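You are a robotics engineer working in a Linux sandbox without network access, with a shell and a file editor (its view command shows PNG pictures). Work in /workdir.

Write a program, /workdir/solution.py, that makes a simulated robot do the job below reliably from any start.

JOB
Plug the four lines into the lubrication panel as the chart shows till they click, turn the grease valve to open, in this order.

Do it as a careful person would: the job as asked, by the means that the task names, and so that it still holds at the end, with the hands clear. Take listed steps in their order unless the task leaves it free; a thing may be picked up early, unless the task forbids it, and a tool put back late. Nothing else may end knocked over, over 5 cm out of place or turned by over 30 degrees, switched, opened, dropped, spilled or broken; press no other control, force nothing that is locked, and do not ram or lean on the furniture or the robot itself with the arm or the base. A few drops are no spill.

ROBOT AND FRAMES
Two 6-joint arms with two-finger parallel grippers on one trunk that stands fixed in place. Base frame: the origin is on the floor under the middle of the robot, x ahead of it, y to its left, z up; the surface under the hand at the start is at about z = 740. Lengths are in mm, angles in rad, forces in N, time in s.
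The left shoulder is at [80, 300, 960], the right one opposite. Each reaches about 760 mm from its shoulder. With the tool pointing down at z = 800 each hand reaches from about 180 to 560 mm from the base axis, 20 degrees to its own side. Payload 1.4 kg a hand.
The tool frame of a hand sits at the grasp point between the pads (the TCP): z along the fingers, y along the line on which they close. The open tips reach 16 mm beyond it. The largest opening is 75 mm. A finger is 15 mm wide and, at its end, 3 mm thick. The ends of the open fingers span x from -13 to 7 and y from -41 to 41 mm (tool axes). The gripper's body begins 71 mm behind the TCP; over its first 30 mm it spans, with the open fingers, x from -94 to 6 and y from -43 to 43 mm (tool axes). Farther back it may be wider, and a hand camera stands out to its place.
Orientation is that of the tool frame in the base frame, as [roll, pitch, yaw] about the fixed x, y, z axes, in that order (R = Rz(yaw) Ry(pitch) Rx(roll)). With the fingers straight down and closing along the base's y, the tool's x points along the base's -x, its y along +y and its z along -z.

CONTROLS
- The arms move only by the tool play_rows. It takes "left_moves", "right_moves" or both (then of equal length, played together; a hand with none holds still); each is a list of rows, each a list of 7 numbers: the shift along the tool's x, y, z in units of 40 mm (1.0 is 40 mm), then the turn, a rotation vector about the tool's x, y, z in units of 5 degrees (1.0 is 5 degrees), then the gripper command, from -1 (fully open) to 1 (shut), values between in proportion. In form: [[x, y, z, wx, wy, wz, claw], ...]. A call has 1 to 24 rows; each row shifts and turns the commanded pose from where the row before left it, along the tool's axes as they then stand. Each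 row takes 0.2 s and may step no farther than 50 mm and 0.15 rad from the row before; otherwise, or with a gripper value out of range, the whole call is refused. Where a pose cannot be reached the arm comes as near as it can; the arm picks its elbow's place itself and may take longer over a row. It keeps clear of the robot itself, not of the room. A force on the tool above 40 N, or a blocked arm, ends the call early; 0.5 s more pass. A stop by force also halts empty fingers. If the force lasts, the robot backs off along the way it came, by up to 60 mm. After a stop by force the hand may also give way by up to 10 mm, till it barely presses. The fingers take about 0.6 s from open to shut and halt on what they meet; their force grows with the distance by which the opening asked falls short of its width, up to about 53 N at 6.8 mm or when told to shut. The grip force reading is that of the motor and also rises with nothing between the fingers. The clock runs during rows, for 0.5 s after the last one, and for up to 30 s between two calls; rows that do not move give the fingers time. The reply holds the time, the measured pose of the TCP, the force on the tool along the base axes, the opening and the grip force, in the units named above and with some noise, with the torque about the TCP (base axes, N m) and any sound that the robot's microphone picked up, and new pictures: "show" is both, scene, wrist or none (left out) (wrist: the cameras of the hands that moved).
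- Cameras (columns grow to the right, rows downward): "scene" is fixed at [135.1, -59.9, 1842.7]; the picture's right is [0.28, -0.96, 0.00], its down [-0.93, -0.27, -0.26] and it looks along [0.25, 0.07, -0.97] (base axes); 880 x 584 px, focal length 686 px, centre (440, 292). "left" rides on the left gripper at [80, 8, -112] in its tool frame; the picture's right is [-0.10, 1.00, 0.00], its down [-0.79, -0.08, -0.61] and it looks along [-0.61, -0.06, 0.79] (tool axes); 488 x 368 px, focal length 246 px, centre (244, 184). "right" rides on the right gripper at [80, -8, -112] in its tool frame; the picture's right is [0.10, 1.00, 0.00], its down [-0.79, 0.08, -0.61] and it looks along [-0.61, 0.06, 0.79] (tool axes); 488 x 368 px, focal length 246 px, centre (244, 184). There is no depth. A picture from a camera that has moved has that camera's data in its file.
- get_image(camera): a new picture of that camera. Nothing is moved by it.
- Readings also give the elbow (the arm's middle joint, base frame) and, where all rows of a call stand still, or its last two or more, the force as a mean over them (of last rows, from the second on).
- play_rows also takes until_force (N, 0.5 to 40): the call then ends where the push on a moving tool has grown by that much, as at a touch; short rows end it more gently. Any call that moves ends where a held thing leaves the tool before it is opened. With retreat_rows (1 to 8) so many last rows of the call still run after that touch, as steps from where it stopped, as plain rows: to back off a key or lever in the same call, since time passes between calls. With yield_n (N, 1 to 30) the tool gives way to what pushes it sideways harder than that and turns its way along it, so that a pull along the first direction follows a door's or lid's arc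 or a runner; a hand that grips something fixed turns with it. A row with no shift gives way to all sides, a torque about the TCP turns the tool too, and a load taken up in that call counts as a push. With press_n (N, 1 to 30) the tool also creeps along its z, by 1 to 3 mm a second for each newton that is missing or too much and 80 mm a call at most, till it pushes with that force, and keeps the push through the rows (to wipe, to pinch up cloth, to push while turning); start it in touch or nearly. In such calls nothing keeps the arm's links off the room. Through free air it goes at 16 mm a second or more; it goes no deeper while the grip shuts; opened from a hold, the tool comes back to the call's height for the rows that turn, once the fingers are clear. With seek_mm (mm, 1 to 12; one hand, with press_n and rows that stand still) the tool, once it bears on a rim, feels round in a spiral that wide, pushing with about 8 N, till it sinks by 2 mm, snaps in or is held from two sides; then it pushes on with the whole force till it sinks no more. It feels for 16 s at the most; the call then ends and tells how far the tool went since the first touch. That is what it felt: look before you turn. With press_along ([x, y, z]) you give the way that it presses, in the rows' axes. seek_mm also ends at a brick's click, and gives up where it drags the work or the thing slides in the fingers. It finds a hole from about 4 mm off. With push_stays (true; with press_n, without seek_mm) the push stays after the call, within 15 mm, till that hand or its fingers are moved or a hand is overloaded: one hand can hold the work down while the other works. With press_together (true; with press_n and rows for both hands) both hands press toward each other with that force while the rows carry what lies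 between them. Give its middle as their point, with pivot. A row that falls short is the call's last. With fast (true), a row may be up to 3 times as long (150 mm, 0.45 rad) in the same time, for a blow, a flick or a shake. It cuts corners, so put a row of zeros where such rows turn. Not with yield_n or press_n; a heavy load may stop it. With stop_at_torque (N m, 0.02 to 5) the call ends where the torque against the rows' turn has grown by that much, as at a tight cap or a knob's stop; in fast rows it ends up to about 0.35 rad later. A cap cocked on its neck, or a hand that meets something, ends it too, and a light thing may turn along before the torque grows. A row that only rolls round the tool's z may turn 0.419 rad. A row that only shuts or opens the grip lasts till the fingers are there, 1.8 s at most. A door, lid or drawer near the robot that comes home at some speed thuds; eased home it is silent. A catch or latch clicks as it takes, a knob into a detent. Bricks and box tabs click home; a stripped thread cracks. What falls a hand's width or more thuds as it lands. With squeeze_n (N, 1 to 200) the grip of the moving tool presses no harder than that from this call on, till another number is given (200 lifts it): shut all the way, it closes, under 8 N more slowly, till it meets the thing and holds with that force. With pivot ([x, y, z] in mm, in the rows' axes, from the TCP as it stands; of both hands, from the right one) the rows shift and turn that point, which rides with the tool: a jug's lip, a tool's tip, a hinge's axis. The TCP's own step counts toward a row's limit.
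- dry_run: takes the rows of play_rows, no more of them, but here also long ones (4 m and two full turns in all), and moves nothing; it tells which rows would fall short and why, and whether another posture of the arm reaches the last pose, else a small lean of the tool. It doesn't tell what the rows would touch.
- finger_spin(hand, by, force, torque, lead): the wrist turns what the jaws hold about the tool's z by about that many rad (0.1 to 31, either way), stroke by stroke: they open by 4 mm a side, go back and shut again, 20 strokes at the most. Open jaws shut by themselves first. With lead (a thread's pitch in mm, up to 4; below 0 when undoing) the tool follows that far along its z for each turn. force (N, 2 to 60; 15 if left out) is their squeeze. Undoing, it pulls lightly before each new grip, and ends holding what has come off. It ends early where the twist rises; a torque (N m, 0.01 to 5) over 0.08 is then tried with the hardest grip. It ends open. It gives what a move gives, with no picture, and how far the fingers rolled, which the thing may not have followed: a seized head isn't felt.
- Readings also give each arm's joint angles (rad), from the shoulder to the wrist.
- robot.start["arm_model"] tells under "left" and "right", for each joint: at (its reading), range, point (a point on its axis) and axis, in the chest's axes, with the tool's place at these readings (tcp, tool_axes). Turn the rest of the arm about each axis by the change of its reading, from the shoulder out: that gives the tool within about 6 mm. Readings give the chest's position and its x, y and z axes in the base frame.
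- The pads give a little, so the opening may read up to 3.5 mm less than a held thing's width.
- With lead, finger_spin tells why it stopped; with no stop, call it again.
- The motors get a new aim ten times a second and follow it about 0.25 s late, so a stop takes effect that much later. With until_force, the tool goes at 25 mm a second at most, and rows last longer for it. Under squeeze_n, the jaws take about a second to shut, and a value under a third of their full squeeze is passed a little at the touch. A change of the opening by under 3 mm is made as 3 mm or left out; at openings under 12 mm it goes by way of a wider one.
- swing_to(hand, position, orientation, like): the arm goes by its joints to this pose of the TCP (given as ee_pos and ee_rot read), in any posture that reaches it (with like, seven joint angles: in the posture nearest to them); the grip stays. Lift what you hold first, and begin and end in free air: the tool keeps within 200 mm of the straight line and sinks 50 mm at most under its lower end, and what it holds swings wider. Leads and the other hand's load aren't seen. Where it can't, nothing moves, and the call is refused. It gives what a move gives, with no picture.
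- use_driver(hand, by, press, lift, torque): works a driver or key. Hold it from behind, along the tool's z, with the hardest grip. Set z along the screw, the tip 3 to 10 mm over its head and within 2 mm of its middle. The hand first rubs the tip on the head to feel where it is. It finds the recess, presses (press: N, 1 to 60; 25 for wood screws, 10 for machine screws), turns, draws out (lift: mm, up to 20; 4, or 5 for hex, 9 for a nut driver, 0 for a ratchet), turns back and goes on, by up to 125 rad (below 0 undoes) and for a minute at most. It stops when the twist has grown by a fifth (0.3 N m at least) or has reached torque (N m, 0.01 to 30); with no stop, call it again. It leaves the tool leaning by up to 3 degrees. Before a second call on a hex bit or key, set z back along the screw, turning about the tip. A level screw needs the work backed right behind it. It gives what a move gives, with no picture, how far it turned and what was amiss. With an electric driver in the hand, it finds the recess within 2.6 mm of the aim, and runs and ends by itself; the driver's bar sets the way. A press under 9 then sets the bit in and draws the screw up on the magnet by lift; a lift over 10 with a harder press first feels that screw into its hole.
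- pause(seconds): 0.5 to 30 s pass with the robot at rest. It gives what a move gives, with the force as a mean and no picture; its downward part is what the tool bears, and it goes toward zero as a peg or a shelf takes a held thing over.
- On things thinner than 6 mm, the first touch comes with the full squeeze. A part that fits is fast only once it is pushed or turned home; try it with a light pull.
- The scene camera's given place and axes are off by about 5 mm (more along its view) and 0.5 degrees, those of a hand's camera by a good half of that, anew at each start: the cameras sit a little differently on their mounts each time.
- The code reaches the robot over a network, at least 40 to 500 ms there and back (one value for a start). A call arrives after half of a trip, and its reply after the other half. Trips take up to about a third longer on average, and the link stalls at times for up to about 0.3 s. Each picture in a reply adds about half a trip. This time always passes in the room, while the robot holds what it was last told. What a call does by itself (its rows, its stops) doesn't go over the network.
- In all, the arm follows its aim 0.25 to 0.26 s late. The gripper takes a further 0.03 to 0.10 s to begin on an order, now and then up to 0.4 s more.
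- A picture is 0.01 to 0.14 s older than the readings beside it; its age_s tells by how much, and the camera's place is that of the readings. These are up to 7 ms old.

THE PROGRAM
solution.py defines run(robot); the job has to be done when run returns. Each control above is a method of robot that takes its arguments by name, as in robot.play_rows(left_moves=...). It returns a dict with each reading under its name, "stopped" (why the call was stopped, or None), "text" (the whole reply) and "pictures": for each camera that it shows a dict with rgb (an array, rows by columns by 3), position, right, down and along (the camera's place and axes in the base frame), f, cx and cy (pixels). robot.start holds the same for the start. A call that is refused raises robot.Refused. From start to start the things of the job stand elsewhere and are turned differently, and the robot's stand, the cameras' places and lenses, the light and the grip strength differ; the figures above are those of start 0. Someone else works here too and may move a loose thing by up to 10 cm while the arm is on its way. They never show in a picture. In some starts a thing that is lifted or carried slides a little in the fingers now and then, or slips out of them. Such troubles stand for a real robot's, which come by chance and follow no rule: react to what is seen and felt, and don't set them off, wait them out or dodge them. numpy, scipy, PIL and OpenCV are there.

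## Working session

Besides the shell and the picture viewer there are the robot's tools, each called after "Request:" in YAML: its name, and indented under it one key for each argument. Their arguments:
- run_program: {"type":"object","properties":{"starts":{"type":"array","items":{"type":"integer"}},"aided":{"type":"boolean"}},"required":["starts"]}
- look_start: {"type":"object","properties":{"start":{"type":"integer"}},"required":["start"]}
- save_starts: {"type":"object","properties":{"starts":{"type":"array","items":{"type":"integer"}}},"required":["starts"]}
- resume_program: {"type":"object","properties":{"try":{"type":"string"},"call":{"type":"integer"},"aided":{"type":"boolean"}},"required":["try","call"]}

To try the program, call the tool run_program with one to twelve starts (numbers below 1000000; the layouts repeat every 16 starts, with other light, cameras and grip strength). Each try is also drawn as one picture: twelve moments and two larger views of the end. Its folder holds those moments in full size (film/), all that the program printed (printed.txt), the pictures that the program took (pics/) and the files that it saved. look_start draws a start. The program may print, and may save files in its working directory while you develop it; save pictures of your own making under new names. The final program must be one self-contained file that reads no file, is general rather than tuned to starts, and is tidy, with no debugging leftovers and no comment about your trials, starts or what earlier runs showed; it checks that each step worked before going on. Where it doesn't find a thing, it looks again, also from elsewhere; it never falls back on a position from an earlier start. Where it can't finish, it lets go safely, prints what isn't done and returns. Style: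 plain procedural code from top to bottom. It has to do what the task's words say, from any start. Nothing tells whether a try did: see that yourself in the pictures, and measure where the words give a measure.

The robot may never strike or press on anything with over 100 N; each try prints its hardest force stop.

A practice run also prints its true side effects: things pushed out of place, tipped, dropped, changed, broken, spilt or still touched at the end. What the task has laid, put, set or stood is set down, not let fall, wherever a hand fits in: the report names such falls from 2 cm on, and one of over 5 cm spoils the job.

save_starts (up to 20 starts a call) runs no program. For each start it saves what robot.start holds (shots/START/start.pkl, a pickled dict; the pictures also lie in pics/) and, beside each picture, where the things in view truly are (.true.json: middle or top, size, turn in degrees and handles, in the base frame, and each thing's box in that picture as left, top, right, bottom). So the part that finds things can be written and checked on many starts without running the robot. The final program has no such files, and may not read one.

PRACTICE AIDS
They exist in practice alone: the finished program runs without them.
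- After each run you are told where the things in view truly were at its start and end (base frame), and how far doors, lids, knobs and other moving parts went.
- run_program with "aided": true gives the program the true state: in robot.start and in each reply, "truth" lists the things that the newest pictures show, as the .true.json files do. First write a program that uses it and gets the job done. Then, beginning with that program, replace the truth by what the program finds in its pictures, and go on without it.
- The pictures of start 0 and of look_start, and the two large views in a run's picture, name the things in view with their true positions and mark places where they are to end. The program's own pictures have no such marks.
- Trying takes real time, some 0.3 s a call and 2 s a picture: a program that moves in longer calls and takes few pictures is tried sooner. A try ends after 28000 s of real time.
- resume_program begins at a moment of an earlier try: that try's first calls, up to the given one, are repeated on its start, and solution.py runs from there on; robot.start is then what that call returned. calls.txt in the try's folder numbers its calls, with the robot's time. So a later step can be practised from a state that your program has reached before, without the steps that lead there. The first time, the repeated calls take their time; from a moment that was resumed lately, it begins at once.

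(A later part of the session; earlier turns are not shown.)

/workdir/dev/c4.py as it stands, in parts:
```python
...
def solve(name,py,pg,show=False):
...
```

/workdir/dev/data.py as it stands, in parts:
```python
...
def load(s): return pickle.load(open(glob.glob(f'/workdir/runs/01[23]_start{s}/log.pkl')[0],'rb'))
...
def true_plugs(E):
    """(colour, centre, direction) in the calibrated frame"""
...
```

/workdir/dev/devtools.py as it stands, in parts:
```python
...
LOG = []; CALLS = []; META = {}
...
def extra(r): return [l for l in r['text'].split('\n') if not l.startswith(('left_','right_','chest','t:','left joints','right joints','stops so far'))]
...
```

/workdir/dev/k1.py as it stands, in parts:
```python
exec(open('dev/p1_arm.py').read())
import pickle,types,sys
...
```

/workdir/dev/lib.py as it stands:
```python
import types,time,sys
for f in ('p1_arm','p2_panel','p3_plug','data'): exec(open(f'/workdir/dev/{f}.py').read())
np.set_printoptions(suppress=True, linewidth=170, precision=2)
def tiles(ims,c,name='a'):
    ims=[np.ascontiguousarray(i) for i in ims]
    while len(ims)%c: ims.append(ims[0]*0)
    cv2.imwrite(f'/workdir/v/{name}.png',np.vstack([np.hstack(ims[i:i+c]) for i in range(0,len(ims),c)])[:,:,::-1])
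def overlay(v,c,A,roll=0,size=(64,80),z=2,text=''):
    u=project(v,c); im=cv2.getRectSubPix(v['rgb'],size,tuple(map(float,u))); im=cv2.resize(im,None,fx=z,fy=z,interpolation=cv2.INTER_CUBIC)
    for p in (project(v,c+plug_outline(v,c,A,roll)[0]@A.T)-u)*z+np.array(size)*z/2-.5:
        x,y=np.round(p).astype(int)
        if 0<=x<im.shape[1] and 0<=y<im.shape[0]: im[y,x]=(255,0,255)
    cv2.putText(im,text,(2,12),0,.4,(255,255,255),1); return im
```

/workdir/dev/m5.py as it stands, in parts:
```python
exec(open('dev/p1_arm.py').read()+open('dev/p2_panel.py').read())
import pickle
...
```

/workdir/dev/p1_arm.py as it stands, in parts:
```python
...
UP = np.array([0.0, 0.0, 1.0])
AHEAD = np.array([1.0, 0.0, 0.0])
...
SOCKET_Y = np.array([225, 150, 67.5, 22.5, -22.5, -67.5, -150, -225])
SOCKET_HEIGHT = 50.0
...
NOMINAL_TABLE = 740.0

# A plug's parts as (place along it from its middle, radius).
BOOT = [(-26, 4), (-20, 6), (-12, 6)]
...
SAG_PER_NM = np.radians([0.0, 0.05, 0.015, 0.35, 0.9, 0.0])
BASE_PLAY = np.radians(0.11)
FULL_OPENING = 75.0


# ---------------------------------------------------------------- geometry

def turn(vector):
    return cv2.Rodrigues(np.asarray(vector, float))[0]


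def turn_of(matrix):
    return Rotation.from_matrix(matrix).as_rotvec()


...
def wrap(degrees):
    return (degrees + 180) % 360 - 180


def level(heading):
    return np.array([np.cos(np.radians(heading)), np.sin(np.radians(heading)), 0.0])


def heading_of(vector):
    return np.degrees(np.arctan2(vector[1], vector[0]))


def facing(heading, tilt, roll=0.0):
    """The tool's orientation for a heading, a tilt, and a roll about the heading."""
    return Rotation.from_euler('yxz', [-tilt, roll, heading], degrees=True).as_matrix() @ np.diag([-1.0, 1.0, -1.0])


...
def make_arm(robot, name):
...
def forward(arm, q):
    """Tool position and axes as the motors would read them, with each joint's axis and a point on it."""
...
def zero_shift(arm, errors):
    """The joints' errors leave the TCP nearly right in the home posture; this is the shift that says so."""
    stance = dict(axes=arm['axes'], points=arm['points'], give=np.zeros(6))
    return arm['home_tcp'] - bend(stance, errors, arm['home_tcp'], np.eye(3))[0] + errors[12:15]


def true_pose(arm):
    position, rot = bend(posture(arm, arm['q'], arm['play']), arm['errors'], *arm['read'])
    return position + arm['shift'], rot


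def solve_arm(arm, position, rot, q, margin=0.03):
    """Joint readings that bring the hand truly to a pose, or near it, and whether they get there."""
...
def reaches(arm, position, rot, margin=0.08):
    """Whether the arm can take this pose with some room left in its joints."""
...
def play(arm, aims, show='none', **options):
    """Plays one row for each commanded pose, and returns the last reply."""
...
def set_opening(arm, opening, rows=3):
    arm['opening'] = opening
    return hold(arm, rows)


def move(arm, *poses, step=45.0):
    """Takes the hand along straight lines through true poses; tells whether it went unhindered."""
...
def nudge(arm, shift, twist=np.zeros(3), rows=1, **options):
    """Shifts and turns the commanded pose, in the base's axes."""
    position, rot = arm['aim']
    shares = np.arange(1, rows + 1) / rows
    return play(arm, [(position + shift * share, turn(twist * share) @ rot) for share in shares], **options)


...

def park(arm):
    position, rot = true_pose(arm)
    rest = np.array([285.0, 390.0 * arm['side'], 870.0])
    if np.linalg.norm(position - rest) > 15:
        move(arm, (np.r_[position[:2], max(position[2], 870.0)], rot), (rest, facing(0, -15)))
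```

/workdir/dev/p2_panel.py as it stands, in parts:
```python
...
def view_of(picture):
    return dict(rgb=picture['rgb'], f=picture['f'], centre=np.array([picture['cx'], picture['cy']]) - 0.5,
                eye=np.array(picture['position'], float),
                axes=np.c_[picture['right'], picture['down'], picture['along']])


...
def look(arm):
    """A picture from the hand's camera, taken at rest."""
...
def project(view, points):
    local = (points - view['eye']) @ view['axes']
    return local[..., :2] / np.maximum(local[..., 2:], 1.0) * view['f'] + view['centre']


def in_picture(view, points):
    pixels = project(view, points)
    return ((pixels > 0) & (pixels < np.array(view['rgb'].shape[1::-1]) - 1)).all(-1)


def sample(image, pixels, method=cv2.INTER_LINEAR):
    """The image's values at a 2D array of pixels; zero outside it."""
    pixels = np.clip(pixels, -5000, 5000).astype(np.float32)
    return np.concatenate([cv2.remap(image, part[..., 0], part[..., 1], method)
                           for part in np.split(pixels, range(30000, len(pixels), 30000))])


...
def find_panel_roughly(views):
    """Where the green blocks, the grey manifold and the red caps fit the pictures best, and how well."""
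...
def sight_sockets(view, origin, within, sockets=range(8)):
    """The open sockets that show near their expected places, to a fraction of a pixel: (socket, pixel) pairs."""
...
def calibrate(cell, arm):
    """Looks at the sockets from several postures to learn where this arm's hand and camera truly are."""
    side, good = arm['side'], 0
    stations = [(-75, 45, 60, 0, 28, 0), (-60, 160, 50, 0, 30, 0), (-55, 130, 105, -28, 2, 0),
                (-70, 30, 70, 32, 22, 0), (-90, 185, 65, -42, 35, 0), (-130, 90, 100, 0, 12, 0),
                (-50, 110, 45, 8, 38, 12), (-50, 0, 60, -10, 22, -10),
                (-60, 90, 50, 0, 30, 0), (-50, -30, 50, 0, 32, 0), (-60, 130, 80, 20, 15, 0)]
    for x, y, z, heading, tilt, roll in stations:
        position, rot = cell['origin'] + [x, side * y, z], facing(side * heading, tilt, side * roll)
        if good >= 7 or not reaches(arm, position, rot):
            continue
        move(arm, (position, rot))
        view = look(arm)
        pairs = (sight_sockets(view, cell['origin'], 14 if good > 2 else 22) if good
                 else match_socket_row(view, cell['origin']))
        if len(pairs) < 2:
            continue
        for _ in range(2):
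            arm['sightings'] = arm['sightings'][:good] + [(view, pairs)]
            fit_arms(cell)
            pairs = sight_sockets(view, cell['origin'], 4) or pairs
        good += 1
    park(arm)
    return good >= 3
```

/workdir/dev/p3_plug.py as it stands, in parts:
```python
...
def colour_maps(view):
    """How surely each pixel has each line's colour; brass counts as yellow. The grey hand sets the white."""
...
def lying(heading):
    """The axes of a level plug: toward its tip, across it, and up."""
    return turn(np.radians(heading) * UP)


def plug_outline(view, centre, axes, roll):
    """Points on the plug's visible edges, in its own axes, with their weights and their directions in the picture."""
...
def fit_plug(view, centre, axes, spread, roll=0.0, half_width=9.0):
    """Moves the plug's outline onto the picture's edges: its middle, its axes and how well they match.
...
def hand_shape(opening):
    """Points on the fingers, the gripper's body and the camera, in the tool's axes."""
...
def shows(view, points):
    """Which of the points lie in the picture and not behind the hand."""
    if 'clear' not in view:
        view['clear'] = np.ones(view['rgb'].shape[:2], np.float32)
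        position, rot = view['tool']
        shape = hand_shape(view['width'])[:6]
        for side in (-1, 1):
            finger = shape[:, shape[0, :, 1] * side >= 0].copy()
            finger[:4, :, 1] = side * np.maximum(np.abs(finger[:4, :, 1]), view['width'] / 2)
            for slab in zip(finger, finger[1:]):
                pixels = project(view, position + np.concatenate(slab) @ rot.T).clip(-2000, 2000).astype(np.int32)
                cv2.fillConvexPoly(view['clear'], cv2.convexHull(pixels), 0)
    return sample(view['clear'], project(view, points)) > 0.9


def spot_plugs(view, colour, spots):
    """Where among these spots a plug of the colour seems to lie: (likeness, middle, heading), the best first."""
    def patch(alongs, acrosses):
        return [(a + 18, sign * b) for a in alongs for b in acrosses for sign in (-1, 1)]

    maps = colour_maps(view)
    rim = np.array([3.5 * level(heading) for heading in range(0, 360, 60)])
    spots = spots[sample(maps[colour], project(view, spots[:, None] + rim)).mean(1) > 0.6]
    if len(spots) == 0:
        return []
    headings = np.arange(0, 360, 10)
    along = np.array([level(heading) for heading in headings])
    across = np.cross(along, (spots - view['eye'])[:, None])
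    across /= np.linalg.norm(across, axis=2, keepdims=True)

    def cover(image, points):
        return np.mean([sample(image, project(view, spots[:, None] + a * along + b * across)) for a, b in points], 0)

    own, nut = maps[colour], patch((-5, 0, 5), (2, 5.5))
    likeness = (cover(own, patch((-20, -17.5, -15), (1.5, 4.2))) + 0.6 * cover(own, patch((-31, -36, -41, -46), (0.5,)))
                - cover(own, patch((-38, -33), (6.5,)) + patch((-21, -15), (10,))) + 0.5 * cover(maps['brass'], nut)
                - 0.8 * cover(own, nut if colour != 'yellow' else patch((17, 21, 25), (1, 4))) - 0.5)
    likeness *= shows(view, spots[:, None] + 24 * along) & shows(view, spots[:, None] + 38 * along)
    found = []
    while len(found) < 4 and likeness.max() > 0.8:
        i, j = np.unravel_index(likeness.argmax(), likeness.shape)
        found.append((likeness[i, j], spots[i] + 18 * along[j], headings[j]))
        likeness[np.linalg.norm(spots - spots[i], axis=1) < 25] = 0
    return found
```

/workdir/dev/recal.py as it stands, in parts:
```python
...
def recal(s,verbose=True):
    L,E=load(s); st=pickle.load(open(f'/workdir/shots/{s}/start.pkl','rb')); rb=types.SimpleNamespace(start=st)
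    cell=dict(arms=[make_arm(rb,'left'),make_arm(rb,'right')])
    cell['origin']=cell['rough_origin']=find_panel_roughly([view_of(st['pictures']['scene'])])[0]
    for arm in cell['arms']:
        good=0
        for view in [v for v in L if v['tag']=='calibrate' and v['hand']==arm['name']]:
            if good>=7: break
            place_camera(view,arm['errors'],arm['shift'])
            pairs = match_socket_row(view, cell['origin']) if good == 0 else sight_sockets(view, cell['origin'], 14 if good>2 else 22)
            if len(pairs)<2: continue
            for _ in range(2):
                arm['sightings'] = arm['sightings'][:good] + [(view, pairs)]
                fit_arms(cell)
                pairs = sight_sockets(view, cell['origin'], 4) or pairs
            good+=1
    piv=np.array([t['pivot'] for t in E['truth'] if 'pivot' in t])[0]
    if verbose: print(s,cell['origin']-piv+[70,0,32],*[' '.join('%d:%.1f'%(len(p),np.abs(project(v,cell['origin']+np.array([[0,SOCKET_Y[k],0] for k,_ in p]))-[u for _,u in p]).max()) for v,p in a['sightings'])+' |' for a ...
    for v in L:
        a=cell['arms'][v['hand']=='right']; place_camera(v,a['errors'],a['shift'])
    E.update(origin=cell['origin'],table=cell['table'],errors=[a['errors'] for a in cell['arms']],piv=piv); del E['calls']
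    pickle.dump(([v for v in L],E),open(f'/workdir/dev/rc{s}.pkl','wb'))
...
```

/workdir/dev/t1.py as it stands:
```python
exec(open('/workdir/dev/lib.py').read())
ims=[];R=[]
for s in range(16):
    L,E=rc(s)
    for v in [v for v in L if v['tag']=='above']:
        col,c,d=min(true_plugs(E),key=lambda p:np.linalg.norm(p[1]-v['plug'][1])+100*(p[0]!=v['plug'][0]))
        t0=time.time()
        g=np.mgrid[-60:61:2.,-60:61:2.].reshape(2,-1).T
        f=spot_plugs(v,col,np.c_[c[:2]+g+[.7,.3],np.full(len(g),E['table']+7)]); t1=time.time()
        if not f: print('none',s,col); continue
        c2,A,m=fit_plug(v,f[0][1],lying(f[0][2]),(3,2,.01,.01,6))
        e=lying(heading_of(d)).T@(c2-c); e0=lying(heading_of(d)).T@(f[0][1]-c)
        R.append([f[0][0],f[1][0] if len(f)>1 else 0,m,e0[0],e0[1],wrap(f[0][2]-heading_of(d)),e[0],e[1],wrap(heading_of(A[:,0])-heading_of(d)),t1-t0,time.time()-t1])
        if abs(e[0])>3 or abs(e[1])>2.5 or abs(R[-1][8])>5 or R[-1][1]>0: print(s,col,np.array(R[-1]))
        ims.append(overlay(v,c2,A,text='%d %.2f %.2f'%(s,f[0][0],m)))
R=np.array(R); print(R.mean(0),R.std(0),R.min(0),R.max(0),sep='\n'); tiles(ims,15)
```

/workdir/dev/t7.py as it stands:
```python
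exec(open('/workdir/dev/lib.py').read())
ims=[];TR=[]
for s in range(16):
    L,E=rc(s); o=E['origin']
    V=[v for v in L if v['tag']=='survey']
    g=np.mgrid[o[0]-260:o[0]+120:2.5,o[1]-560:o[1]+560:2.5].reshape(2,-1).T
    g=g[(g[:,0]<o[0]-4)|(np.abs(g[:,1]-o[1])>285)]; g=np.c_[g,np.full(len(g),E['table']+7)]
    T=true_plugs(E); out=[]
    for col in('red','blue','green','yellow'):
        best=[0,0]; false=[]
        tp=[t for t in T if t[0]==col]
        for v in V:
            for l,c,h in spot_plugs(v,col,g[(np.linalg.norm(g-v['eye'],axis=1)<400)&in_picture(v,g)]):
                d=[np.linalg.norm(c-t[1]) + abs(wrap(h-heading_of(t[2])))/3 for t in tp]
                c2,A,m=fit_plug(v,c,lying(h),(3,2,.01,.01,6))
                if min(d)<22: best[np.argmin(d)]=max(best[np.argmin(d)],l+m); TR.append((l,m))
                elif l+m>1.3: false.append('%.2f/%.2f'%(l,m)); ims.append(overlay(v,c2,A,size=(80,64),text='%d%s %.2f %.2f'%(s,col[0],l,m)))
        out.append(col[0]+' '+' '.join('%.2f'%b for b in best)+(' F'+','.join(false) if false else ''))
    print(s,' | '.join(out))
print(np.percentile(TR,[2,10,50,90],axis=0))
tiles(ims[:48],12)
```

View /workdir/v/a.png

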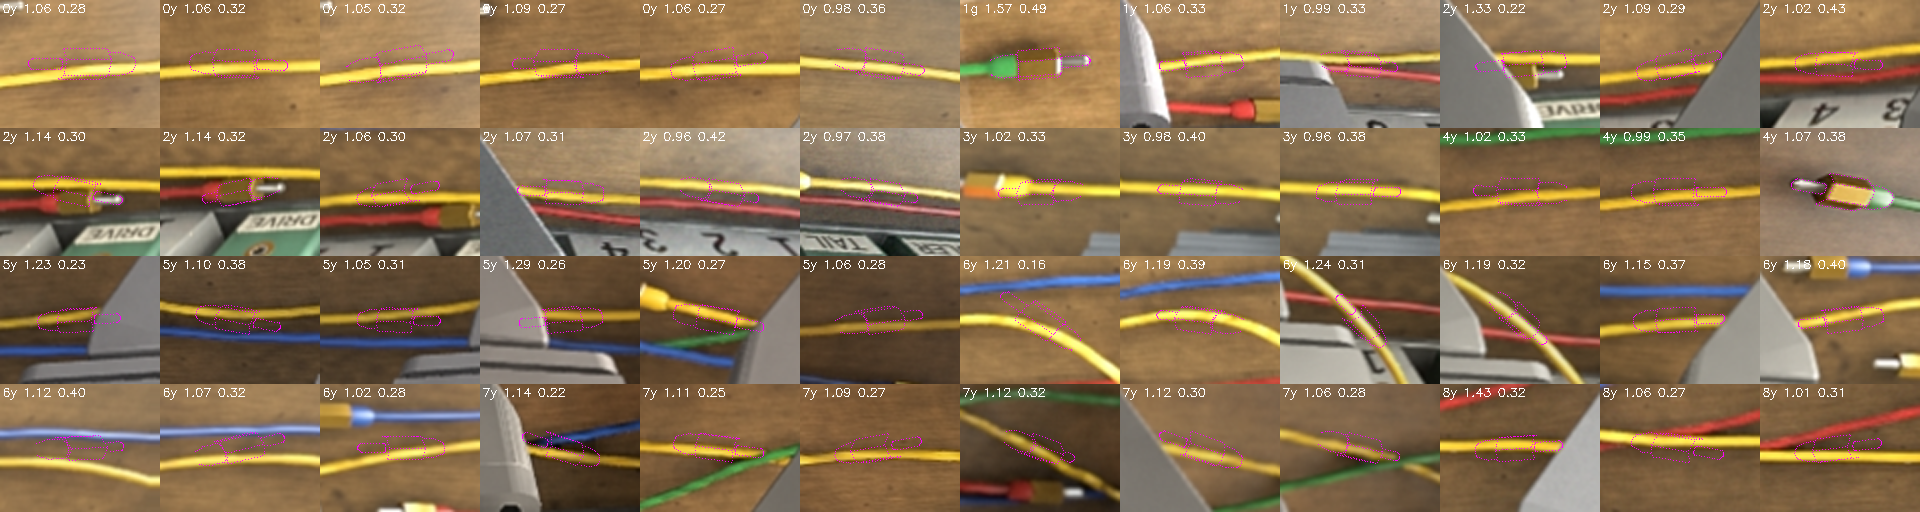

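```bash
cd /workdir; python3 - <<'E'
s=open('dev/p3_plug.py').read()
a=s.index("def spot_plugs")
s=s[:a]+'''def spot_plugs(view, colour, spots):
    """Where among these spots a plug of the colour seems to lie: (likeness, middle, heading), the best first."""
    maps = colour_maps(view)
    rim = np.array([3.5 * level(heading) for heading in range(0, 360, 60)])
    spots = spots[sample(maps[colour], project(view, spots[:, None] + rim)).mean(1) > 0.6]
    if len(spots) == 0:
        return []
    headings = np.arange(0, 360, 10)
    along = np.array([level(heading) for heading in headings])
    across = np.cross(along, (spots - view['eye'])[:, None])
    across /= np.linalg.norm(across, axis=2, keepdims=True)
    middles = spots[:, None] + 18 * along

    def strips(name, alongs, acrosses):
        return np.array([np.mean([sample(maps[name], project(view, middles + a * along + b * across))
                                  for a in alongs], 0) for b in acrosses])

    boot, nut = strips(colour, (-20, -17.5, -15), (-4, -1.5, 1.5, 4)), strips('brass', (-6, 0, 6), (-5.5, -2, 2, 5.5))
    beside = strips(colour, (-38, -33), (-6.5, 6.5)).mean(0) + strips(colour, (-21, -15), (-10, 10)).mean(0)
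    if colour == 'yellow':
        runs_on = strips(colour, (17, 21, 25), (-9, -6, -3, 0, 3, 6, 9)).max(0)
    else:
        runs_on = strips(colour, (-5, 0, 5), (-5, -2, 2, 5)).mean(0)
    likeness = (0.5 * (boot.mean(0) + boot.min(0)) + 0.25 * (nut.mean(0) + nut.min(0)) - 0.5 * beside - 0.6 * runs_on
                + 0.6 * strips(colour, (-31, -36, -41, -46), (0,))[0] - 0.5)
    likeness *= shows(view, middles + 6 * along) & shows(view, middles + 20 * along)
    found = []
    while len(found) < 4 and likeness.max() > 0.7:
        i, j = np.unravel_index(likeness.argmax(), likeness.shape)
        found.append((likeness[i, j], middles[i, j], headings[j]))
        likeness[np.linalg.norm(spots - spots[i], axis=1) < 25] = 0
    return found
'''
s=s.replace("""cv2.convexHull(pixels), 0)
""","""cv2.convexHull(pixels), 0)
        view['clear'] = cv2.erode(view['clear'], np.ones((9, 9)))
""")
open('dev/p3_plug.py','w').write(s)
E
sed -i 's/l+m>1.3/l+m>1.15/' dev/t7.py; time python3 dev/t7.py; python3 dev/t1.py | tail -25
```

```text
0 r 2.01 1.70 | b 0.00 2.03 | g 2.08 2.06 | y 2.01 2.07 F0.74/0.53
1 r 0.00 0.00 | b 0.00 1.77 | g 2.05 0.00 F1.57/0.49 | y 0.00 0.00
2 r 2.01 1.71 | b 1.86 1.98 | g 2.00 2.05 | y 2.03 1.96 F0.76/0.48
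3 r 1.76 0.00 | b 1.44 0.00 | g 1.90 2.09 | y 0.00 1.74
4 r 2.00 1.88 | b 1.58 1.72 | g 1.77 1.92 | y 1.95 2.02 F0.76/0.41,1.06/0.38
5 r 0.00 0.00 | b 0.00 2.05 | g 2.04 0.00 | y 2.06 1.98 F1.10/0.26,0.95/0.28
6 r 1.69 1.59 | b 2.04 2.05 F1.06/0.19 | g 2.12 2.16 | y 0.00 1.77 F0.84/0.49
7 r 0.00 0.00 | b 1.94 0.00 | g 1.94 0.00 | y 1.84 2.08
8 r 1.96 1.86 | b 1.72 1.89 | g 1.94 2.05 | y 1.97 2.00 F1.14/0.33,0.74/0.56,0.88/0.34,0.70/0.45
9 r 0.00 1.89 | b 1.82 0.00 | g 1.63 1.98 | y 1.89 0.00
10 r 1.87 2.02 | b 1.62 0.00 | g 1.58 1.98 | y 2.08 1.92 F1.06/0.27
11 r 1.75 1.86 | b 1.65 1.57 | g 2.05 2.14 | y 1.99 1.94 F0.74/0.45
12 r 0.00 1.71 | b 0.00 1.80 | g 1.94 1.49 | y 1.97 1.17 F0.90/0.36
13 r 0.00 1.93 | b 2.11 1.93 | g 1.90 1.75 | y 1.81 1.02 F0.74/0.47
14 r 2.14 1.77 | b 1.69 1.77 | g 2.00 2.16 | y 0.00 1.97 F0.73/0.42,0.71/0.46
15 r 0.00 1.99 | b 0.00 0.00 | g 1.77 1.46 | y 0.00 1.27
[[0.87 0.29]
 [1.13 0.39]
 [1.41 0.47]
 [1.55 0.55]]
5 green [ 1.6   0.    0.56  5.69 -2.54  0.54  4.06 -2.55 -1.29  0.03  0.08]
6 blue [ 1.41  0.    0.48  4.27 -0.88 -2.39  3.71 -0.28  1.1   0.04  0.08]
7 blue [ 1.6   0.    0.48  6.3  -2.7   0.    2.83 -2.69  1.39  0.03  0.12]
7 green [ 1.58  0.    0.45  6.18 -2.96 -2.39  3.23 -1.62 -0.01  0.03  0.11]
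8 yellow [ 1.56  0.84  0.45  4.03 -0.44 -2.26  3.86 -0.45  0.13  0.05  0.1 ]
8 green [1.48 0.   0.43 4.24 1.49 2.49 4.35 1.49 1.8  0.02 0.09]
8 yellow [ 1.54  0.79  0.43  1.64  0.84  4.76  1.41 -0.12  1.18  0.03  0.07]
8 green [ 1.59  0.    0.53  5.7   0.7   0.    3.04 -0.19 -0.93  0.03  0.07]
10 yellow [1.26 0.   0.37 8.16 1.98 4.76 4.92 1.36 0.38 0.04 0.11]
10 green [ 1.14  0.    0.42  6.27 -0.96 -2.39  6.18  0.16  0.65  0.04  0.12]
10 yellow [1.53 0.89 0.45 1.47 2.83 4.76 0.05 1.93 1.9  0.05 0.11]
11 yellow [ 1.35  0.8   0.41  2.17 -1.65 -5.24  3.34 -0.74  0.1   0.04  0.11]
11 red [ 1.59  0.    0.5   9.7   0.7   0.    4.86  0.28 -1.08  0.03  0.08]
11 green [ 1.54  0.    0.54  7.7  -1.3   0.    4.25 -0.47  0.    0.03  0.08]
12 green [ 1.22  0.    0.41  3.5  -2.54 -4.62  3.57 -1.05 -1.16  0.02  0.1 ]
12 blue [ 1.46  0.    0.51  3.73  0.55 -2.39  3.    2.03  0.38  0.03  0.08]
13 yellow [ 1.59  0.84  0.53  6.03 -0.33  2.87  4.62 -0.53  1.4   0.05  0.12]
13 blue [ 1.52  0.    0.52  6.22 -1.22 -4.76  3.72  0.25 -0.1   0.04  0.1 ]
13 green [ 1.6   0.    0.53  6.27 -0.96 -2.39  3.58 -0.71  2.02  0.03  0.12]
14 green [ 1.21  0.    0.42  4.3  -0.7   0.    4.3  -0.21 -1.05  0.03  0.09]
14 yellow [ 1.5   0.91  0.49  1.46 -0.31 -5.24  2.57 -0.15 -0.21  0.04  0.1 ]
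[ 1.47  0.08  0.47  3.79 -0.15 -0.23  1.89 -0.04  0.08  0.03  0.09]
[0.15 0.24 0.06 2.55 1.53 3.11 1.89 1.12 1.16 0.01 0.02]
[ 1.03  0.    0.34 -5.38 -4.21 -7.13 -2.71 -2.9  -3.33  0.02  0.06]
[1.6  0.91 0.58 9.7  3.16 7.61 6.5  2.47 2.69 0.09 0.22]
real	0m25.154s
user	0m23.172s
sys	0m0.823s
```

```bash
cd /workdir; python3 - <<'E'
s=open('dev/p1_arm.py').read()
s=s.replace("""# A plug's parts""","""# What the hands must keep off, as boxes: base plate, blocks, their nipples, valve, reservoir, and the room's sides.
OBSTACLES = np.array([[(-6, -285, -60), (135, 285, -42)], [(-3, -257, -60), (60, 257, 23)],
                      [(10, -240, -60), (40, 240, 40)], [(52, -88, -60), (90, 120, 48)],
                      [(40, 75, -60), (115, 145, 108)], [(-500, 545, -60), (500, 900, 900)],
                      [(-500, -900, -60), (500, -560, 100)]], float)

# The chart: each line's outlet and its bearing, as places in the row of sockets.
SOCKET_NAMES = ['HEAD', 'DRIVE', '1', '2', '3', '4', 'IDLER', 'TAIL']
CHART = dict(red=('1', 'DRIVE'), blue=('2', 'TAIL'), yellow=('3', 'HEAD'), green=('4', 'IDLER'))
LINES = {colour: [SOCKET_NAMES.index(name) for name in ends] for colour, ends in CHART.items()}

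# A plug's parts""")
s=s.replace("BASE_PLAY =","STIFFNESS = np.array([80.0, 80.0, 80.0, 10.0, 10.0, 10.0])\nBASE_PLAY =")
a=s.index("def park(arm)")
s=s[:a]+'''def travel(cell, arm, position, rot):
    """Takes the empty hand up over everything on the table, across, and down to a pose."""
    start, start_rot = true_pose(arm)
    height = cell['table'] + 125
    return move(arm, (np.r_[start[:2], max(start[2], height)], start_rot),
                (np.r_[position[:2], max(position[2], height)], rot), (position, rot))


def park(cell, arm):
    side = arm['side']
    rest = np.array([300.0, side * np.clip(side * cell['origin'][1] + 380, 370, 470), cell['table'] + 135])
    if np.linalg.norm(true_pose(arm)[0] - rest) > 15:
        travel(cell, arm, rest, facing(0, -10))
'''
open('dev/p1_arm.py','w').write(s)
s=open('dev/p2_panel.py').read()
s=s.replace("    park(arm)\n","    park(cell, arm)\n")
open('dev/p2_panel.py','w').write(s)
E
cat > dev/p4_hand.py <<'E'
# ---------------------------------------------------------------- handling a plug

def hand_is_clear(cell, position, rot, opening):
    points = (position + hand_shape(opening).reshape(-1, 3) @ rot.T - cell['origin'])[:, None]
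    return not ((points > OBSTACLES[:, 0]) & (points < OBSTACLES[:, 1])).all(2).any()


def grip_pose(cell, centre, heading, tilt=GRIP_TILT):
    """Where the hand grips the rear half of a lying plug's nut, with the fingertips on the table."""
    rot = facing(heading, tilt)
    tips = hand_shape(0)[0] @ rot.T
    return np.r_[centre[:2], cell['table'] - tips[:, 2].min()] - GRIP_BEHIND * level(heading), rot


def can_grip(cell, arm, centre, heading):
    position, rot = grip_pose(cell, centre, heading)
    return (hand_is_clear(cell, position, rot, GRIP_OPENING) and reaches(arm, position, rot)
            and reaches(arm, position + 70 * UP, rot, 0.04))


def steer(arm, position, rot):
    """One step to a pose close by, reckoned from where the hand truly is."""
    now, axes = true_pose(arm)
    return nudge(arm, position - now, turn_of(rot @ axes.T))


def touch_down(arm, position, rot):
    """Lowers the hand till it rests on something, and tells how far above the pose that is."""
    for above in (20, 10, 4):
        steer(arm, position + above * UP, rot)
    for step in range(7):
        before = true_pose(arm)[0]
        nudge(arm, (position - before) * [0.7, 0.7, 0] - 3 * UP)
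        if step and before[2] - true_pose(arm)[0][2] < 0.6:
            break
    return true_pose(arm)[0][2] - position[2]


def rise(arm, height):
    position, rot = true_pose(arm)
    return move(arm, (position + height * UP, rot), step=20)


def holds_plug(arm):
    return 11.3 < arm['width'] < 15.8


def sight_held_plug(arm, view, spread):
    """Brings the plug's pose in the hand up to date, and tells how well it matches the picture."""
    (position, rot), (centre, axes) = view['tool'], arm['held']
    centre, axes, match = fit_plug(view, position + rot @ centre, rot @ axes, spread,
                                   30 if arm['width'] < 13.4 else 0, half_width=6.5)
    arm['held'] = (rot.T @ (centre - position), rot.T @ axes)
    return match


def look_closely(cell, arm, colour, centre, heading):
    """Hovers over a plug till it lies where the hand expects it: its middle and heading, or None."""
    for attempt in range(3):
        position, rot = grip_pose(cell, centre, heading)
        arm['opening'] = GRIP_OPENING
        if attempt:
            move(arm, (position + 45 * UP, rot))
        else:
            travel(cell, arm, position + 45 * UP, rot)
        grid = np.mgrid[-60:61:2.0, -60:61:2.0, 0:1].reshape(3, -1).T
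        seen = find_plugs(look(arm), colour, np.r_[centre[:2], cell['table'] + 7] + grid)
        if not seen:
            return None
        _, new_centre, new_heading = max(seen, key=lambda plug: plug[0] - np.linalg.norm(plug[1] - centre) / 100)
        steady = np.linalg.norm(new_centre - centre) < 15 and abs(wrap(new_heading - heading)) < 15
        centre, heading = new_centre, new_heading
        if steady:
            return centre, heading
        if not can_grip(cell, arm, centre, heading):
            return None
    return None


def pick(cell, arm, colour, centre, heading):
    """Grips a lying plug so that it can be pushed home, and lifts it."""
    for _ in range(3):
        seen = look_closely(cell, arm, colour, centre, heading)
        if seen is None:
            return False
        centre, heading = seen
        position, rot = grip_pose(cell, centre, heading)
        above = touch_down(arm, position, rot)
        trace('touch', above)
        if above < 7:
            set_opening(arm, 0, 5)
            trace('width', arm['width'])
            if holds_plug(arm):
                square = facing(0, GRIP_TILT).T
                arm['held'] = (square @ [GRIP_BEHIND, 0, -10.5], square)
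                rise(arm, 25)
                match = sight_held_plug(arm, look(arm), (3, 1.5, 1.2, 4, 1.5))
                trace('held', square.T @ arm['held'][0], np.degrees(turn_of(square.T @ arm['held'][1])), match)
                if holds_plug(arm) and match > 0.25:
                    return True
                touch_down(arm, position, rot)
            set_opening(arm, GRIP_OPENING)
        rise(arm, 45)
    return False


def plugging_pose(arm, hole, roll, held):
    """The hand's pose with the held plug level and its tip at the hole."""
    centre, axes = held
    rot = turn(np.radians(roll) * AHEAD) @ facing(0, GRIP_TILT)
    rot = turn(np.cross(rot @ axes[:, 0], AHEAD)) @ rot
    return hole - rot @ (centre + 26 * axes[:, 0]), rot


def plugging_roll(cell, arm, socket):
    """How far the hand has to lean toward its shoulder to serve a socket; None where it can't."""
    square = facing(0, GRIP_TILT).T
    hole = cell['origin'] + [0, SOCKET_Y[socket], 0]
    for roll in -arm['side'] * np.array([0, 12, 24]):
        position, rot = plugging_pose(arm, hole, roll, (square @ [GRIP_BEHIND, 0, -10.5], square))
        if reaches(arm, position + 25 * AHEAD, rot) and reaches(arm, position + [-40, 0, 50], rot):
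            return roll
    return None


def commanded_joints(arm):
    """The joint angles that the commanded pose stands for."""
    q = arm['q']
    for _ in range(20):
        tcp, rot, axes, points = forward(arm, q)
        miss = np.r_[arm['aim'][0] - tcp, turn_of(arm['aim'][1] @ rot.T)]
        q = q + 0.7 * np.linalg.solve(np.r_[np.cross(axes, tcp - points).T, axes.T], miss)
    return q


def push(arm, rot, advance, force):
    """Presses along the plug and lets off again; returns the reply and how far the hand has gone for good.

    The joints are soft, so each is aimed as far past its place as its share of the force bends it.
    """
    start = true_pose(arm)[0]
    slack = commanded_joints(arm) - arm['q']
    tcp, axes_now, axes, points = forward(arm, arm['q'])
    give = np.cross(axes, tcp + axes_now @ arm['held'][0] - points) @ AHEAD / 1000 * (1 / STIFFNESS + SAG_PER_NM)
    steps = max(3, int(np.ceil(abs(force) / 5)))
    shares = np.arange(1, steps + 1) / steps
    ramp = [(min(1.0, 1.3 * share), share) for share in shares] + [(1.0, 1.0)]
    ramp += [(0.5, share) for share in shares[::-1] - 1 / steps]
    aims = [forward(arm, solve_arm(arm, start + way * advance, rot, arm['q'])[0] + slack + give * force * share)[:2]
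            for way, share in ramp]
    reply = play(arm, aims)
    return reply, (true_pose(arm)[0] - start) @ AHEAD


def line_up(cell, arm, socket, roll):
    """Stands the plug before its socket and sights both: the hole's place and the line of sight to it, or None."""
    hole = cell['origin'] + [0, SOCKET_Y[socket], 0]
    for attempt in range(4):
        position, rot = plugging_pose(arm, hole, roll, arm['held'])
        if attempt == 0:
            move(arm, (position + [-38, 0, 3], rot), step=15)
        for before in (32, 26):
            steer(arm, position + [-before, 0, 2], rot)
        if not holds_plug(arm):
            return None
        view = look(arm)
        match = sight_held_plug(arm, view, (1.5, 0.8, 0.7, 3, 1))
        rings = sight_sockets(view, cell['origin'], 7, [socket])
        trace('line', facing(0, 25) @ arm['held'][0], np.degrees(turn_of(facing(0, 25) @ arm['held'][1])), match, len(rings), arm['width'])
        if rings:
            ray = view['axes'] @ np.r_[(rings[0][1] - view['centre']) / view['f'], 1]
            ray /= ray[0]
            hole = view['eye'] + (hole[0] - view['eye'][0]) * ray
            new_position, new_rot = plugging_pose(arm, hole, roll, arm['held'])
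            if np.linalg.norm((new_position - position)[1:]) < 4 and np.linalg.norm(turn_of(new_rot @ rot.T)) < 0.08:
                return hole, ray
    return None


def insert(cell, arm, socket):
    """Brings the held plug into its socket and pushes it home."""
    roll = plugging_roll(cell, arm, socket)
    for across, up in ((0, 0), (0, 0), (0, 1.5), (0, -1.5), (1.5, 0), (-1.5, 0), (0, 3), (0, -3)):
        sighted = line_up(cell, arm, socket, roll)
        if sighted is None:
            return False
        hole, ray = sighted
        trace('hole', hole - cell['origin'] - [0, SOCKET_Y[socket], 0])
        position, rot = plugging_pose(arm, hole + [0, across, up], roll, arm['held'])
        for before in (16, 10, 6.5, 4.5, 3, 1.5):
            steer(arm, position - before * AHEAD - min(before, 4.5) * (ray - AHEAD), rot)
        trace('mouth', true_pose(arm)[0] - position)
        look(arm, 'mouth')
        push(arm, rot, position + 2 * ray + 3 * AHEAD - true_pose(arm)[0], 8)
        depth = (true_pose(arm)[0] - position) @ AHEAD
        trace('entry', true_pose(arm)[0] - position)
        if depth > 3:
            for force in (19, 23, 27):
                reply, _ = push(arm, rot, max(15 - depth, 3) * AHEAD, force)
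                depth = (true_pose(arm)[0] - position) @ AHEAD
                trace('push', force, true_pose(arm)[0] - position, extra(reply))
                if 'snap' in reply['text']:
                    break
            if 'snap' in reply['text'] or depth > 11:
                gone = push(arm, rot, -4 * AHEAD, -8)[1]
                trace('pull', gone)
                if gone > -4:
                    return True
        move(arm, (np.r_[position[0] - 20, true_pose(arm)[0][1:]], rot), step=8)
    return False


def let_go(arm):
    """Opens the fingers where they are and lifts the hand off."""
    move(arm, true_pose(arm))
    set_opening(arm, GRIP_OPENING)
    position, rot = true_pose(arm)
    move(arm, (position - 8 * AHEAD + 50 * rot @ facing(0, GRIP_TILT).T @ UP, rot), step=20)


def carry(cell, arm, socket):
    """Carries the held plug over the other hoses to the front of a socket."""
    position, rot = true_pose(arm)
    goal, goal_rot = plugging_pose(arm, cell['origin'] + [-40, SOCKET_Y[socket], 45], plugging_roll(cell, arm, socket),
                                   arm['held'])
    poses = []
    if position[2] < goal[2]:
        poses.append((np.array([min(position[0], goal[0]), position[1], goal[2]]), rot))
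    move(arm, *poses, (goal, goal_rot), step=22)
    return holds_plug(arm)


def hoist(cell, arm, spot, socket):
    """Draws the line up and out from under the others, and lays its other end down at the spot."""
    position, rot = true_pose(arm)
    heading = heading_of(np.cross(rot[:, 1], UP))
    table, origin = cell['table'], cell['origin']
    out = position + 130 * level(heading)
    out = np.array([np.clip(out[0], 350, origin[0] - 60), np.clip(out[1], origin[1] - 470, origin[1] + 470), 0])
    front = np.array([origin[0] - 80, origin[1] + SOCKET_Y[socket], 0])

    def high(point, height, tilt, share):
        azimuth = heading_of(point - arm['points'][0])
        return np.r_[point[:2], table + height], facing(azimuth + share * wrap(heading - azimuth), tilt)

    for pose in [high(out, 170, 35, 0.8), high(out, 350, 60, 0.3), high(spot + 25 * AHEAD, 500, 80, 0),
                 high(0.65 * spot + 0.35 * front, 400, 65, 0), high(0.25 * spot + 0.75 * front, 250, 40, 0)]:
        ok = move(arm, pose, step=22)
        trace('hoist', ok, true_pose(arm)[0] - pose[0], arm['width'], arm['force'])
        snap(cell)
    return holds_plug(arm)


E
python3 - <<'E'
s=open('/workdir/dev/p1_arm.py').read()
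s=s.replace("FULL_OPENING = 75.0\n","FULL_OPENING = 75.0\nGRIP_OPENING = 28.0\nGRIP_TILT = 25.0\nGRIP_BEHIND = 14.5\n")
open('/workdir/dev/p1_arm.py','w').write(s)
s=open('/workdir/dev/p3_plug.py').read()
s+='''

def find_plugs(view, colour, spots):
    """The plugs of a colour that lie at any of these spots: (sureness, middle, heading)."""
    plugs = []
    for likeness, centre, heading in spot_plugs(view, colour, spots[in_picture(view, spots)]):
        centre, axes, match = fit_plug(view, centre - 2 * level(heading), lying(heading), (3, 2, 0.01, 0.01, 6))
        if likeness + match > 1.3:
            plugs.append((likeness + match, centre, heading_of(axes[:, 0])))
    return plugs


'''
open('/workdir/dev/p3_plug.py','w').write(s)
s=open('/workdir/dev/devtools.py').read()
s+='''
TRACE=[]
def trace(*a):
    TRACE.append(' '.join(('%.2f'%x if isinstance(x,float) else str(x)) for x in a)+' #%d'%len(LOG)); open('trace.txt','a').write(TRACE[-1]+'\\n')
def snap(cell,tag='scene'):
    r=cell['arms'][0]['robot'].get_image(camera='scene'); LOG.append(dict(view_of(r['pictures']['scene']),tag=tag,truth=r.get('truth')))
'''
open('/workdir/dev/devtools.py','w').write(s)
E
cat > dev/p5_job.py <<'E'
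# ---------------------------------------------------------------- the job

def survey(cell):
    """Looks over the table with both hands' cameras, and notes the loose plugs of each colour."""
    origin = cell['origin']
    grid = origin + np.mgrid[-260:120:2.5, -560:560:2.5, 0:1].reshape(3, -1).T + (7 - SOCKET_HEIGHT) * UP
    grid = grid[(grid[:, 0] < origin[0] - 4) | (np.abs(grid[:, 1] - origin[1]) > 285)]
    cell['views'] = []
    for arm in sorted(cell['arms'], key=lambda arm: arm is not cell.get('last_used')):
        arm['opening'] = 0
        for y in origin[1] + arm['side'] * np.array([-110, 110, 330]):
            if y * arm['side'] > -20 and (y * arm['side'] >= 20 or (y - origin[1]) * arm['side'] > 0):
                travel(cell, arm, np.array([max(origin[0] - 140, 290), y, cell['table'] + 135]), facing(0, -12))
                cell['views'].append(look(arm))
        park(cell, arm)
    cell['grid'] = grid


def loose_plugs(cell, colour):
    """The line's loose plugs in the last survey, the surest first: (middle, heading)."""
    seen, plugs = [], []
    for view in cell['views']:
        seen += find_plugs(view, colour, cell['grid'][np.linalg.norm(cell['grid'] - view['eye'], axis=1) < 420])
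    for sureness, centre, heading in sorted(seen, key=lambda plug: -plug[0]):
        if all(np.linalg.norm(centre - other) > 30 for other, _ in plugs):
            plugs.append((centre, heading))
            trace('seen', colour, sureness, centre - cell['origin'], heading)
    return plugs[:sum(socket not in cell['seated'] for socket in LINES[colour])]


E
cat > dev/e11.py <<'E'
def run2(robot):
    st=robot.start
    cell=dict(arms=[make_arm(robot,'left'),make_arm(robot,'right')],seated=set())
    o,s=find_panel_roughly([view_of(st['pictures']['scene'])])
    cell['origin']=cell['rough_origin']=o; cell['table']=NOMINAL_TABLE
    for arm in cell['arms']: calibrate(cell,arm)
    o=cell['origin']; META.update(origin=o,table=cell['table'],errors=[a['errors'] for a in cell['arms']])
    L,R=cell['arms']
    trace([[plugging_roll(cell,a,k) for k in range(8)] for a in (L,R)])
    for colour,arm,which,socket,spot in (('green',R,-1,6,None),('green',L,1,5,None),('blue',L,1,3,None),('blue',R,-1,7,None),('red',L,1,2,(-90,370)),('red',L,1,1,None),('yellow',L,1,4,(-90,370)),('yellow',L,1,0,None)):
        survey(cell)
        plugs=loose_plugs(cell,colour)
        if not plugs: trace('none',colour); continue
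        c,h=max(plugs,key=lambda p:p[0][1]*which)
        trace('==',colour,socket,can_grip(cell,arm,c,h))
        if not can_grip(cell,arm,c,h): continue
        cell['last_used']=arm
        if not pick(cell,arm,colour,c,h): trace('no pick'); continue
        if spot: hoist(cell,arm,o+[*spot,0],socket)
        if carry(cell,arm,socket) and insert(cell,arm,socket): cell['seated'].add(socket)
        let_go(arm)
    survey(cell)
    print(cell['seated'])
E
cat > dev/lib.py <<'E'
import types,time,sys
def trace(*a): pass
for f in ('p1_arm','p2_panel','p3_plug','p4_hand','p5_job','data'): exec(open(f'/workdir/dev/{f}.py').read())
np.set_printoptions(suppress=True, linewidth=170, precision=2)
def tiles(ims,c,name='a'):
    ims=[np.ascontiguousarray(i) for i in ims]
    while len(ims)%c: ims.append(ims[0]*0)
    cv2.imwrite(f'/workdir/v/{name}.png',np.vstack([np.hstack(ims[i:i+c]) for i in range(0,len(ims),c)])[:,:,::-1])
def overlay(v,c,A,roll=0,size=(64,80),z=2,text=''):
    u=project(v,c); im=cv2.getRectSubPix(v['rgb'],size,tuple(map(float,u))); im=cv2.resize(im,None,fx=z,fy=z,interpolation=cv2.INTER_CUBIC)
    for p in (project(v,c+plug_outline(v,c,A,roll)[0]@A.T)-u)*z+np.array(size)*z/2-.5:
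        x,y=np.round(p).astype(int)
        if 0<=x<im.shape[1] and 0<=y<im.shape[0]: im[y,x]=(255,0,255)
    cv2.putText(im,text,(2,12),0,.4,(255,255,255),1); return im
def fake_cell(s):
    st=pickle.load(open(f'/workdir/shots/{s}/start.pkl','rb')); rb=types.SimpleNamespace(start=st); L,E=rc(s)
    arms=[make_arm(rb,n) for n in('left','right')]
    for a,e in zip(arms,E['errors']): a['errors']=e; a['shift']=zero_shift(a,e)
    return dict(arms=arms,origin=E['origin'],table=E['table'],seated=set(),views=[]),E
E
cat > dev/t9.py <<'E'
exec(open('/workdir/dev/lib.py').read())
for s in range(16):
    cell,E=fake_cell(s); o=cell['origin']
    print(s,o[:2].round(),[''.join('-' if r is None else str(int(abs(r)//12)) for r in [plugging_roll(cell,a,k) for k in range(8)]) for a in cell['arms']],
      ' '.join(col[0]+'%d,%d'%tuple((c-o)[:2])+':'+''.join(a['name'][0].upper() for a in cell['arms'] if can_grip(cell,a,c,heading_of(d))) for col,c,d in true_plugs(E)))
    if s in(1,2,5):
      for a in cell['arms']:
        print([[int(reaches(a,p,facing(heading_of(p-a['points'][0]),t))) for p in [np.array([o[0]-70,o[1]+y,740.+h]) for y in(450,370,200,0,-200,-370,-450)]] for h,t in((500,80),(400,65),(350,60),(250,40))])
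E
python3 dev/t9.py
```

```text
0 [467.  61.] ['00000012', '--210000'] r-66,119: r-62,-389:R y-141,376:L y-142,-132:L b-46,344:L b-21,-164: g-184,129:R g-188,-379:R
1 [517. 111.] ['00000012', '---22100'] r-19,153: r20,-347: y-65,293:L y-39,-215: b-128,323:L b-116,-184:L g-204,-184:L
[[1, 1, 1, 1, 1, 0, 0], [1, 1, 1, 1, 1, 0, 0], [1, 1, 1, 1, 1, 0, 0], [1, 1, 1, 1, 1, 0, 0]]
[[0, 0, 0, 1, 1, 1, 1], [0, 0, 0, 1, 1, 1, 1], [0, 0, 0, 1, 1, 1, 1], [0, 0, 0, 1, 1, 1, 1]]
2 [416.  60.] ['00000001', '-2000000'] r-14,120: r-16,-388: y-18,235: y-34,-272: b-75,219:L b-103,-287: g-181,178:R g-204,-329:
[[1, 1, 1, 1, 1, 0, 0], [1, 1, 1, 1, 1, 0, 0], [1, 1, 1, 1, 1, 0, 0], [1, 1, 1, 1, 1, 0, 0]]
[[0, 0, 0, 1, 1, 1, 1], [0, 0, 0, 1, 1, 1, 1], [0, 0, 0, 1, 1, 1, 1], [0, 0, 0, 1, 1, 1, 1]]
3 [518.   9.] ['0000012-', '-2100000'] r-65,295:L r-16,-207: y-17,147: y-38,-361:R b-24,308: b-80,-195: g-174,315:L g-183,-193:L
4 [467. -40.] ['000001--', '21000000'] r-27,283: r-10,-224: y-151,200:R y-119,-307:R b-91,200:R b-5,-301: g-161,344:L g-201,-162:L
5 [518. -91.] ['00012---', '21000000'] r-9,160: r0,-348: y-131,333: y-137,-166: b-57,261:L b-117,-242:R g-175,183:R g-59,-310:R
[[1, 1, 1, 1, 0, 0, 0], [1, 1, 1, 1, 0, 0, 0], [1, 1, 1, 1, 0, 0, 0], [1, 1, 1, 1, 0, 0, 0]]
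[[0, 0, 1, 1, 1, 1, 1], [0, 0, 1, 1, 1, 1, 1], [0, 0, 1, 1, 1, 1, 1], [0, 0, 1, 1, 1, 1, 1]]
6 [467. -40.] ['000001--', '21000000'] r-36,326:L r-28,-182: y70,91: y-45,-309:R b-122,253: b-98,-254:R g-183,280: g-180,-228:R
7 [518.   9.] ['000001--', '--100000'] r-61,127: r-35,-373:R y-41,284:L y-144,-208: b-78,365:L b-11,-138: g-135,268:L g-22,-218:
8 [467.  10.] ['0000002-', '-2000000'] r-134,181:R r-66,-322:R y-82,197: y-110,-307:R b-106,313:L b-113,-186:LR g-167,218: g-182,-289:R
9 [518.  60.] ['00000012', '--210000'] r-9,160: r-94,-338:R y-48,222:L y-94,360:L b-77,181:L b-5,-320: g-178,152: g-174,-356:R
10 [466.  60.] ['00000012', '--100000'] r-64,190:L r-8,-315: y-149,134:R y-176,-373:R b-110,284:L b-82,-224:L g-210,280:L g-177,-227:L
11 [518.  10.] ['0000012-', '-2100000'] r-85,183: r-69,-323:R y-95,355:L y-139,-151:L b-36,312: b-94,-181:R g-190,243: g-196,-265:R
12 [518.  10.] ['0000012-', '--100000'] r-15,158: r-73,-342:R y-84,328:L y-155,-165: b-80,167: b-29,-338:R g-204,280: g-81,-210:R
13 [518. -40.] ['000012--', '-2000000'] r-18,256: r-50,-251:R y-140,167:R y-144,-340:R b-133,308:L b-95,-198:R g-192,147:R g-89,-345:R
14 [417.  60.] ['00000001', '-2100000'] r-183,-73:L r-10,-311: y-1,344: y-80,-158:L b-55,279:L b-99,-227:L g-192,222:L g-204,-286:L
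15 [519.  61.] ['0000001-', '--210000'] r-7,308: r-151,-162:L y-25,161: y-8,-341: b-53,378:L b-96,-127:L g-84,256:L g-77,-246:
```

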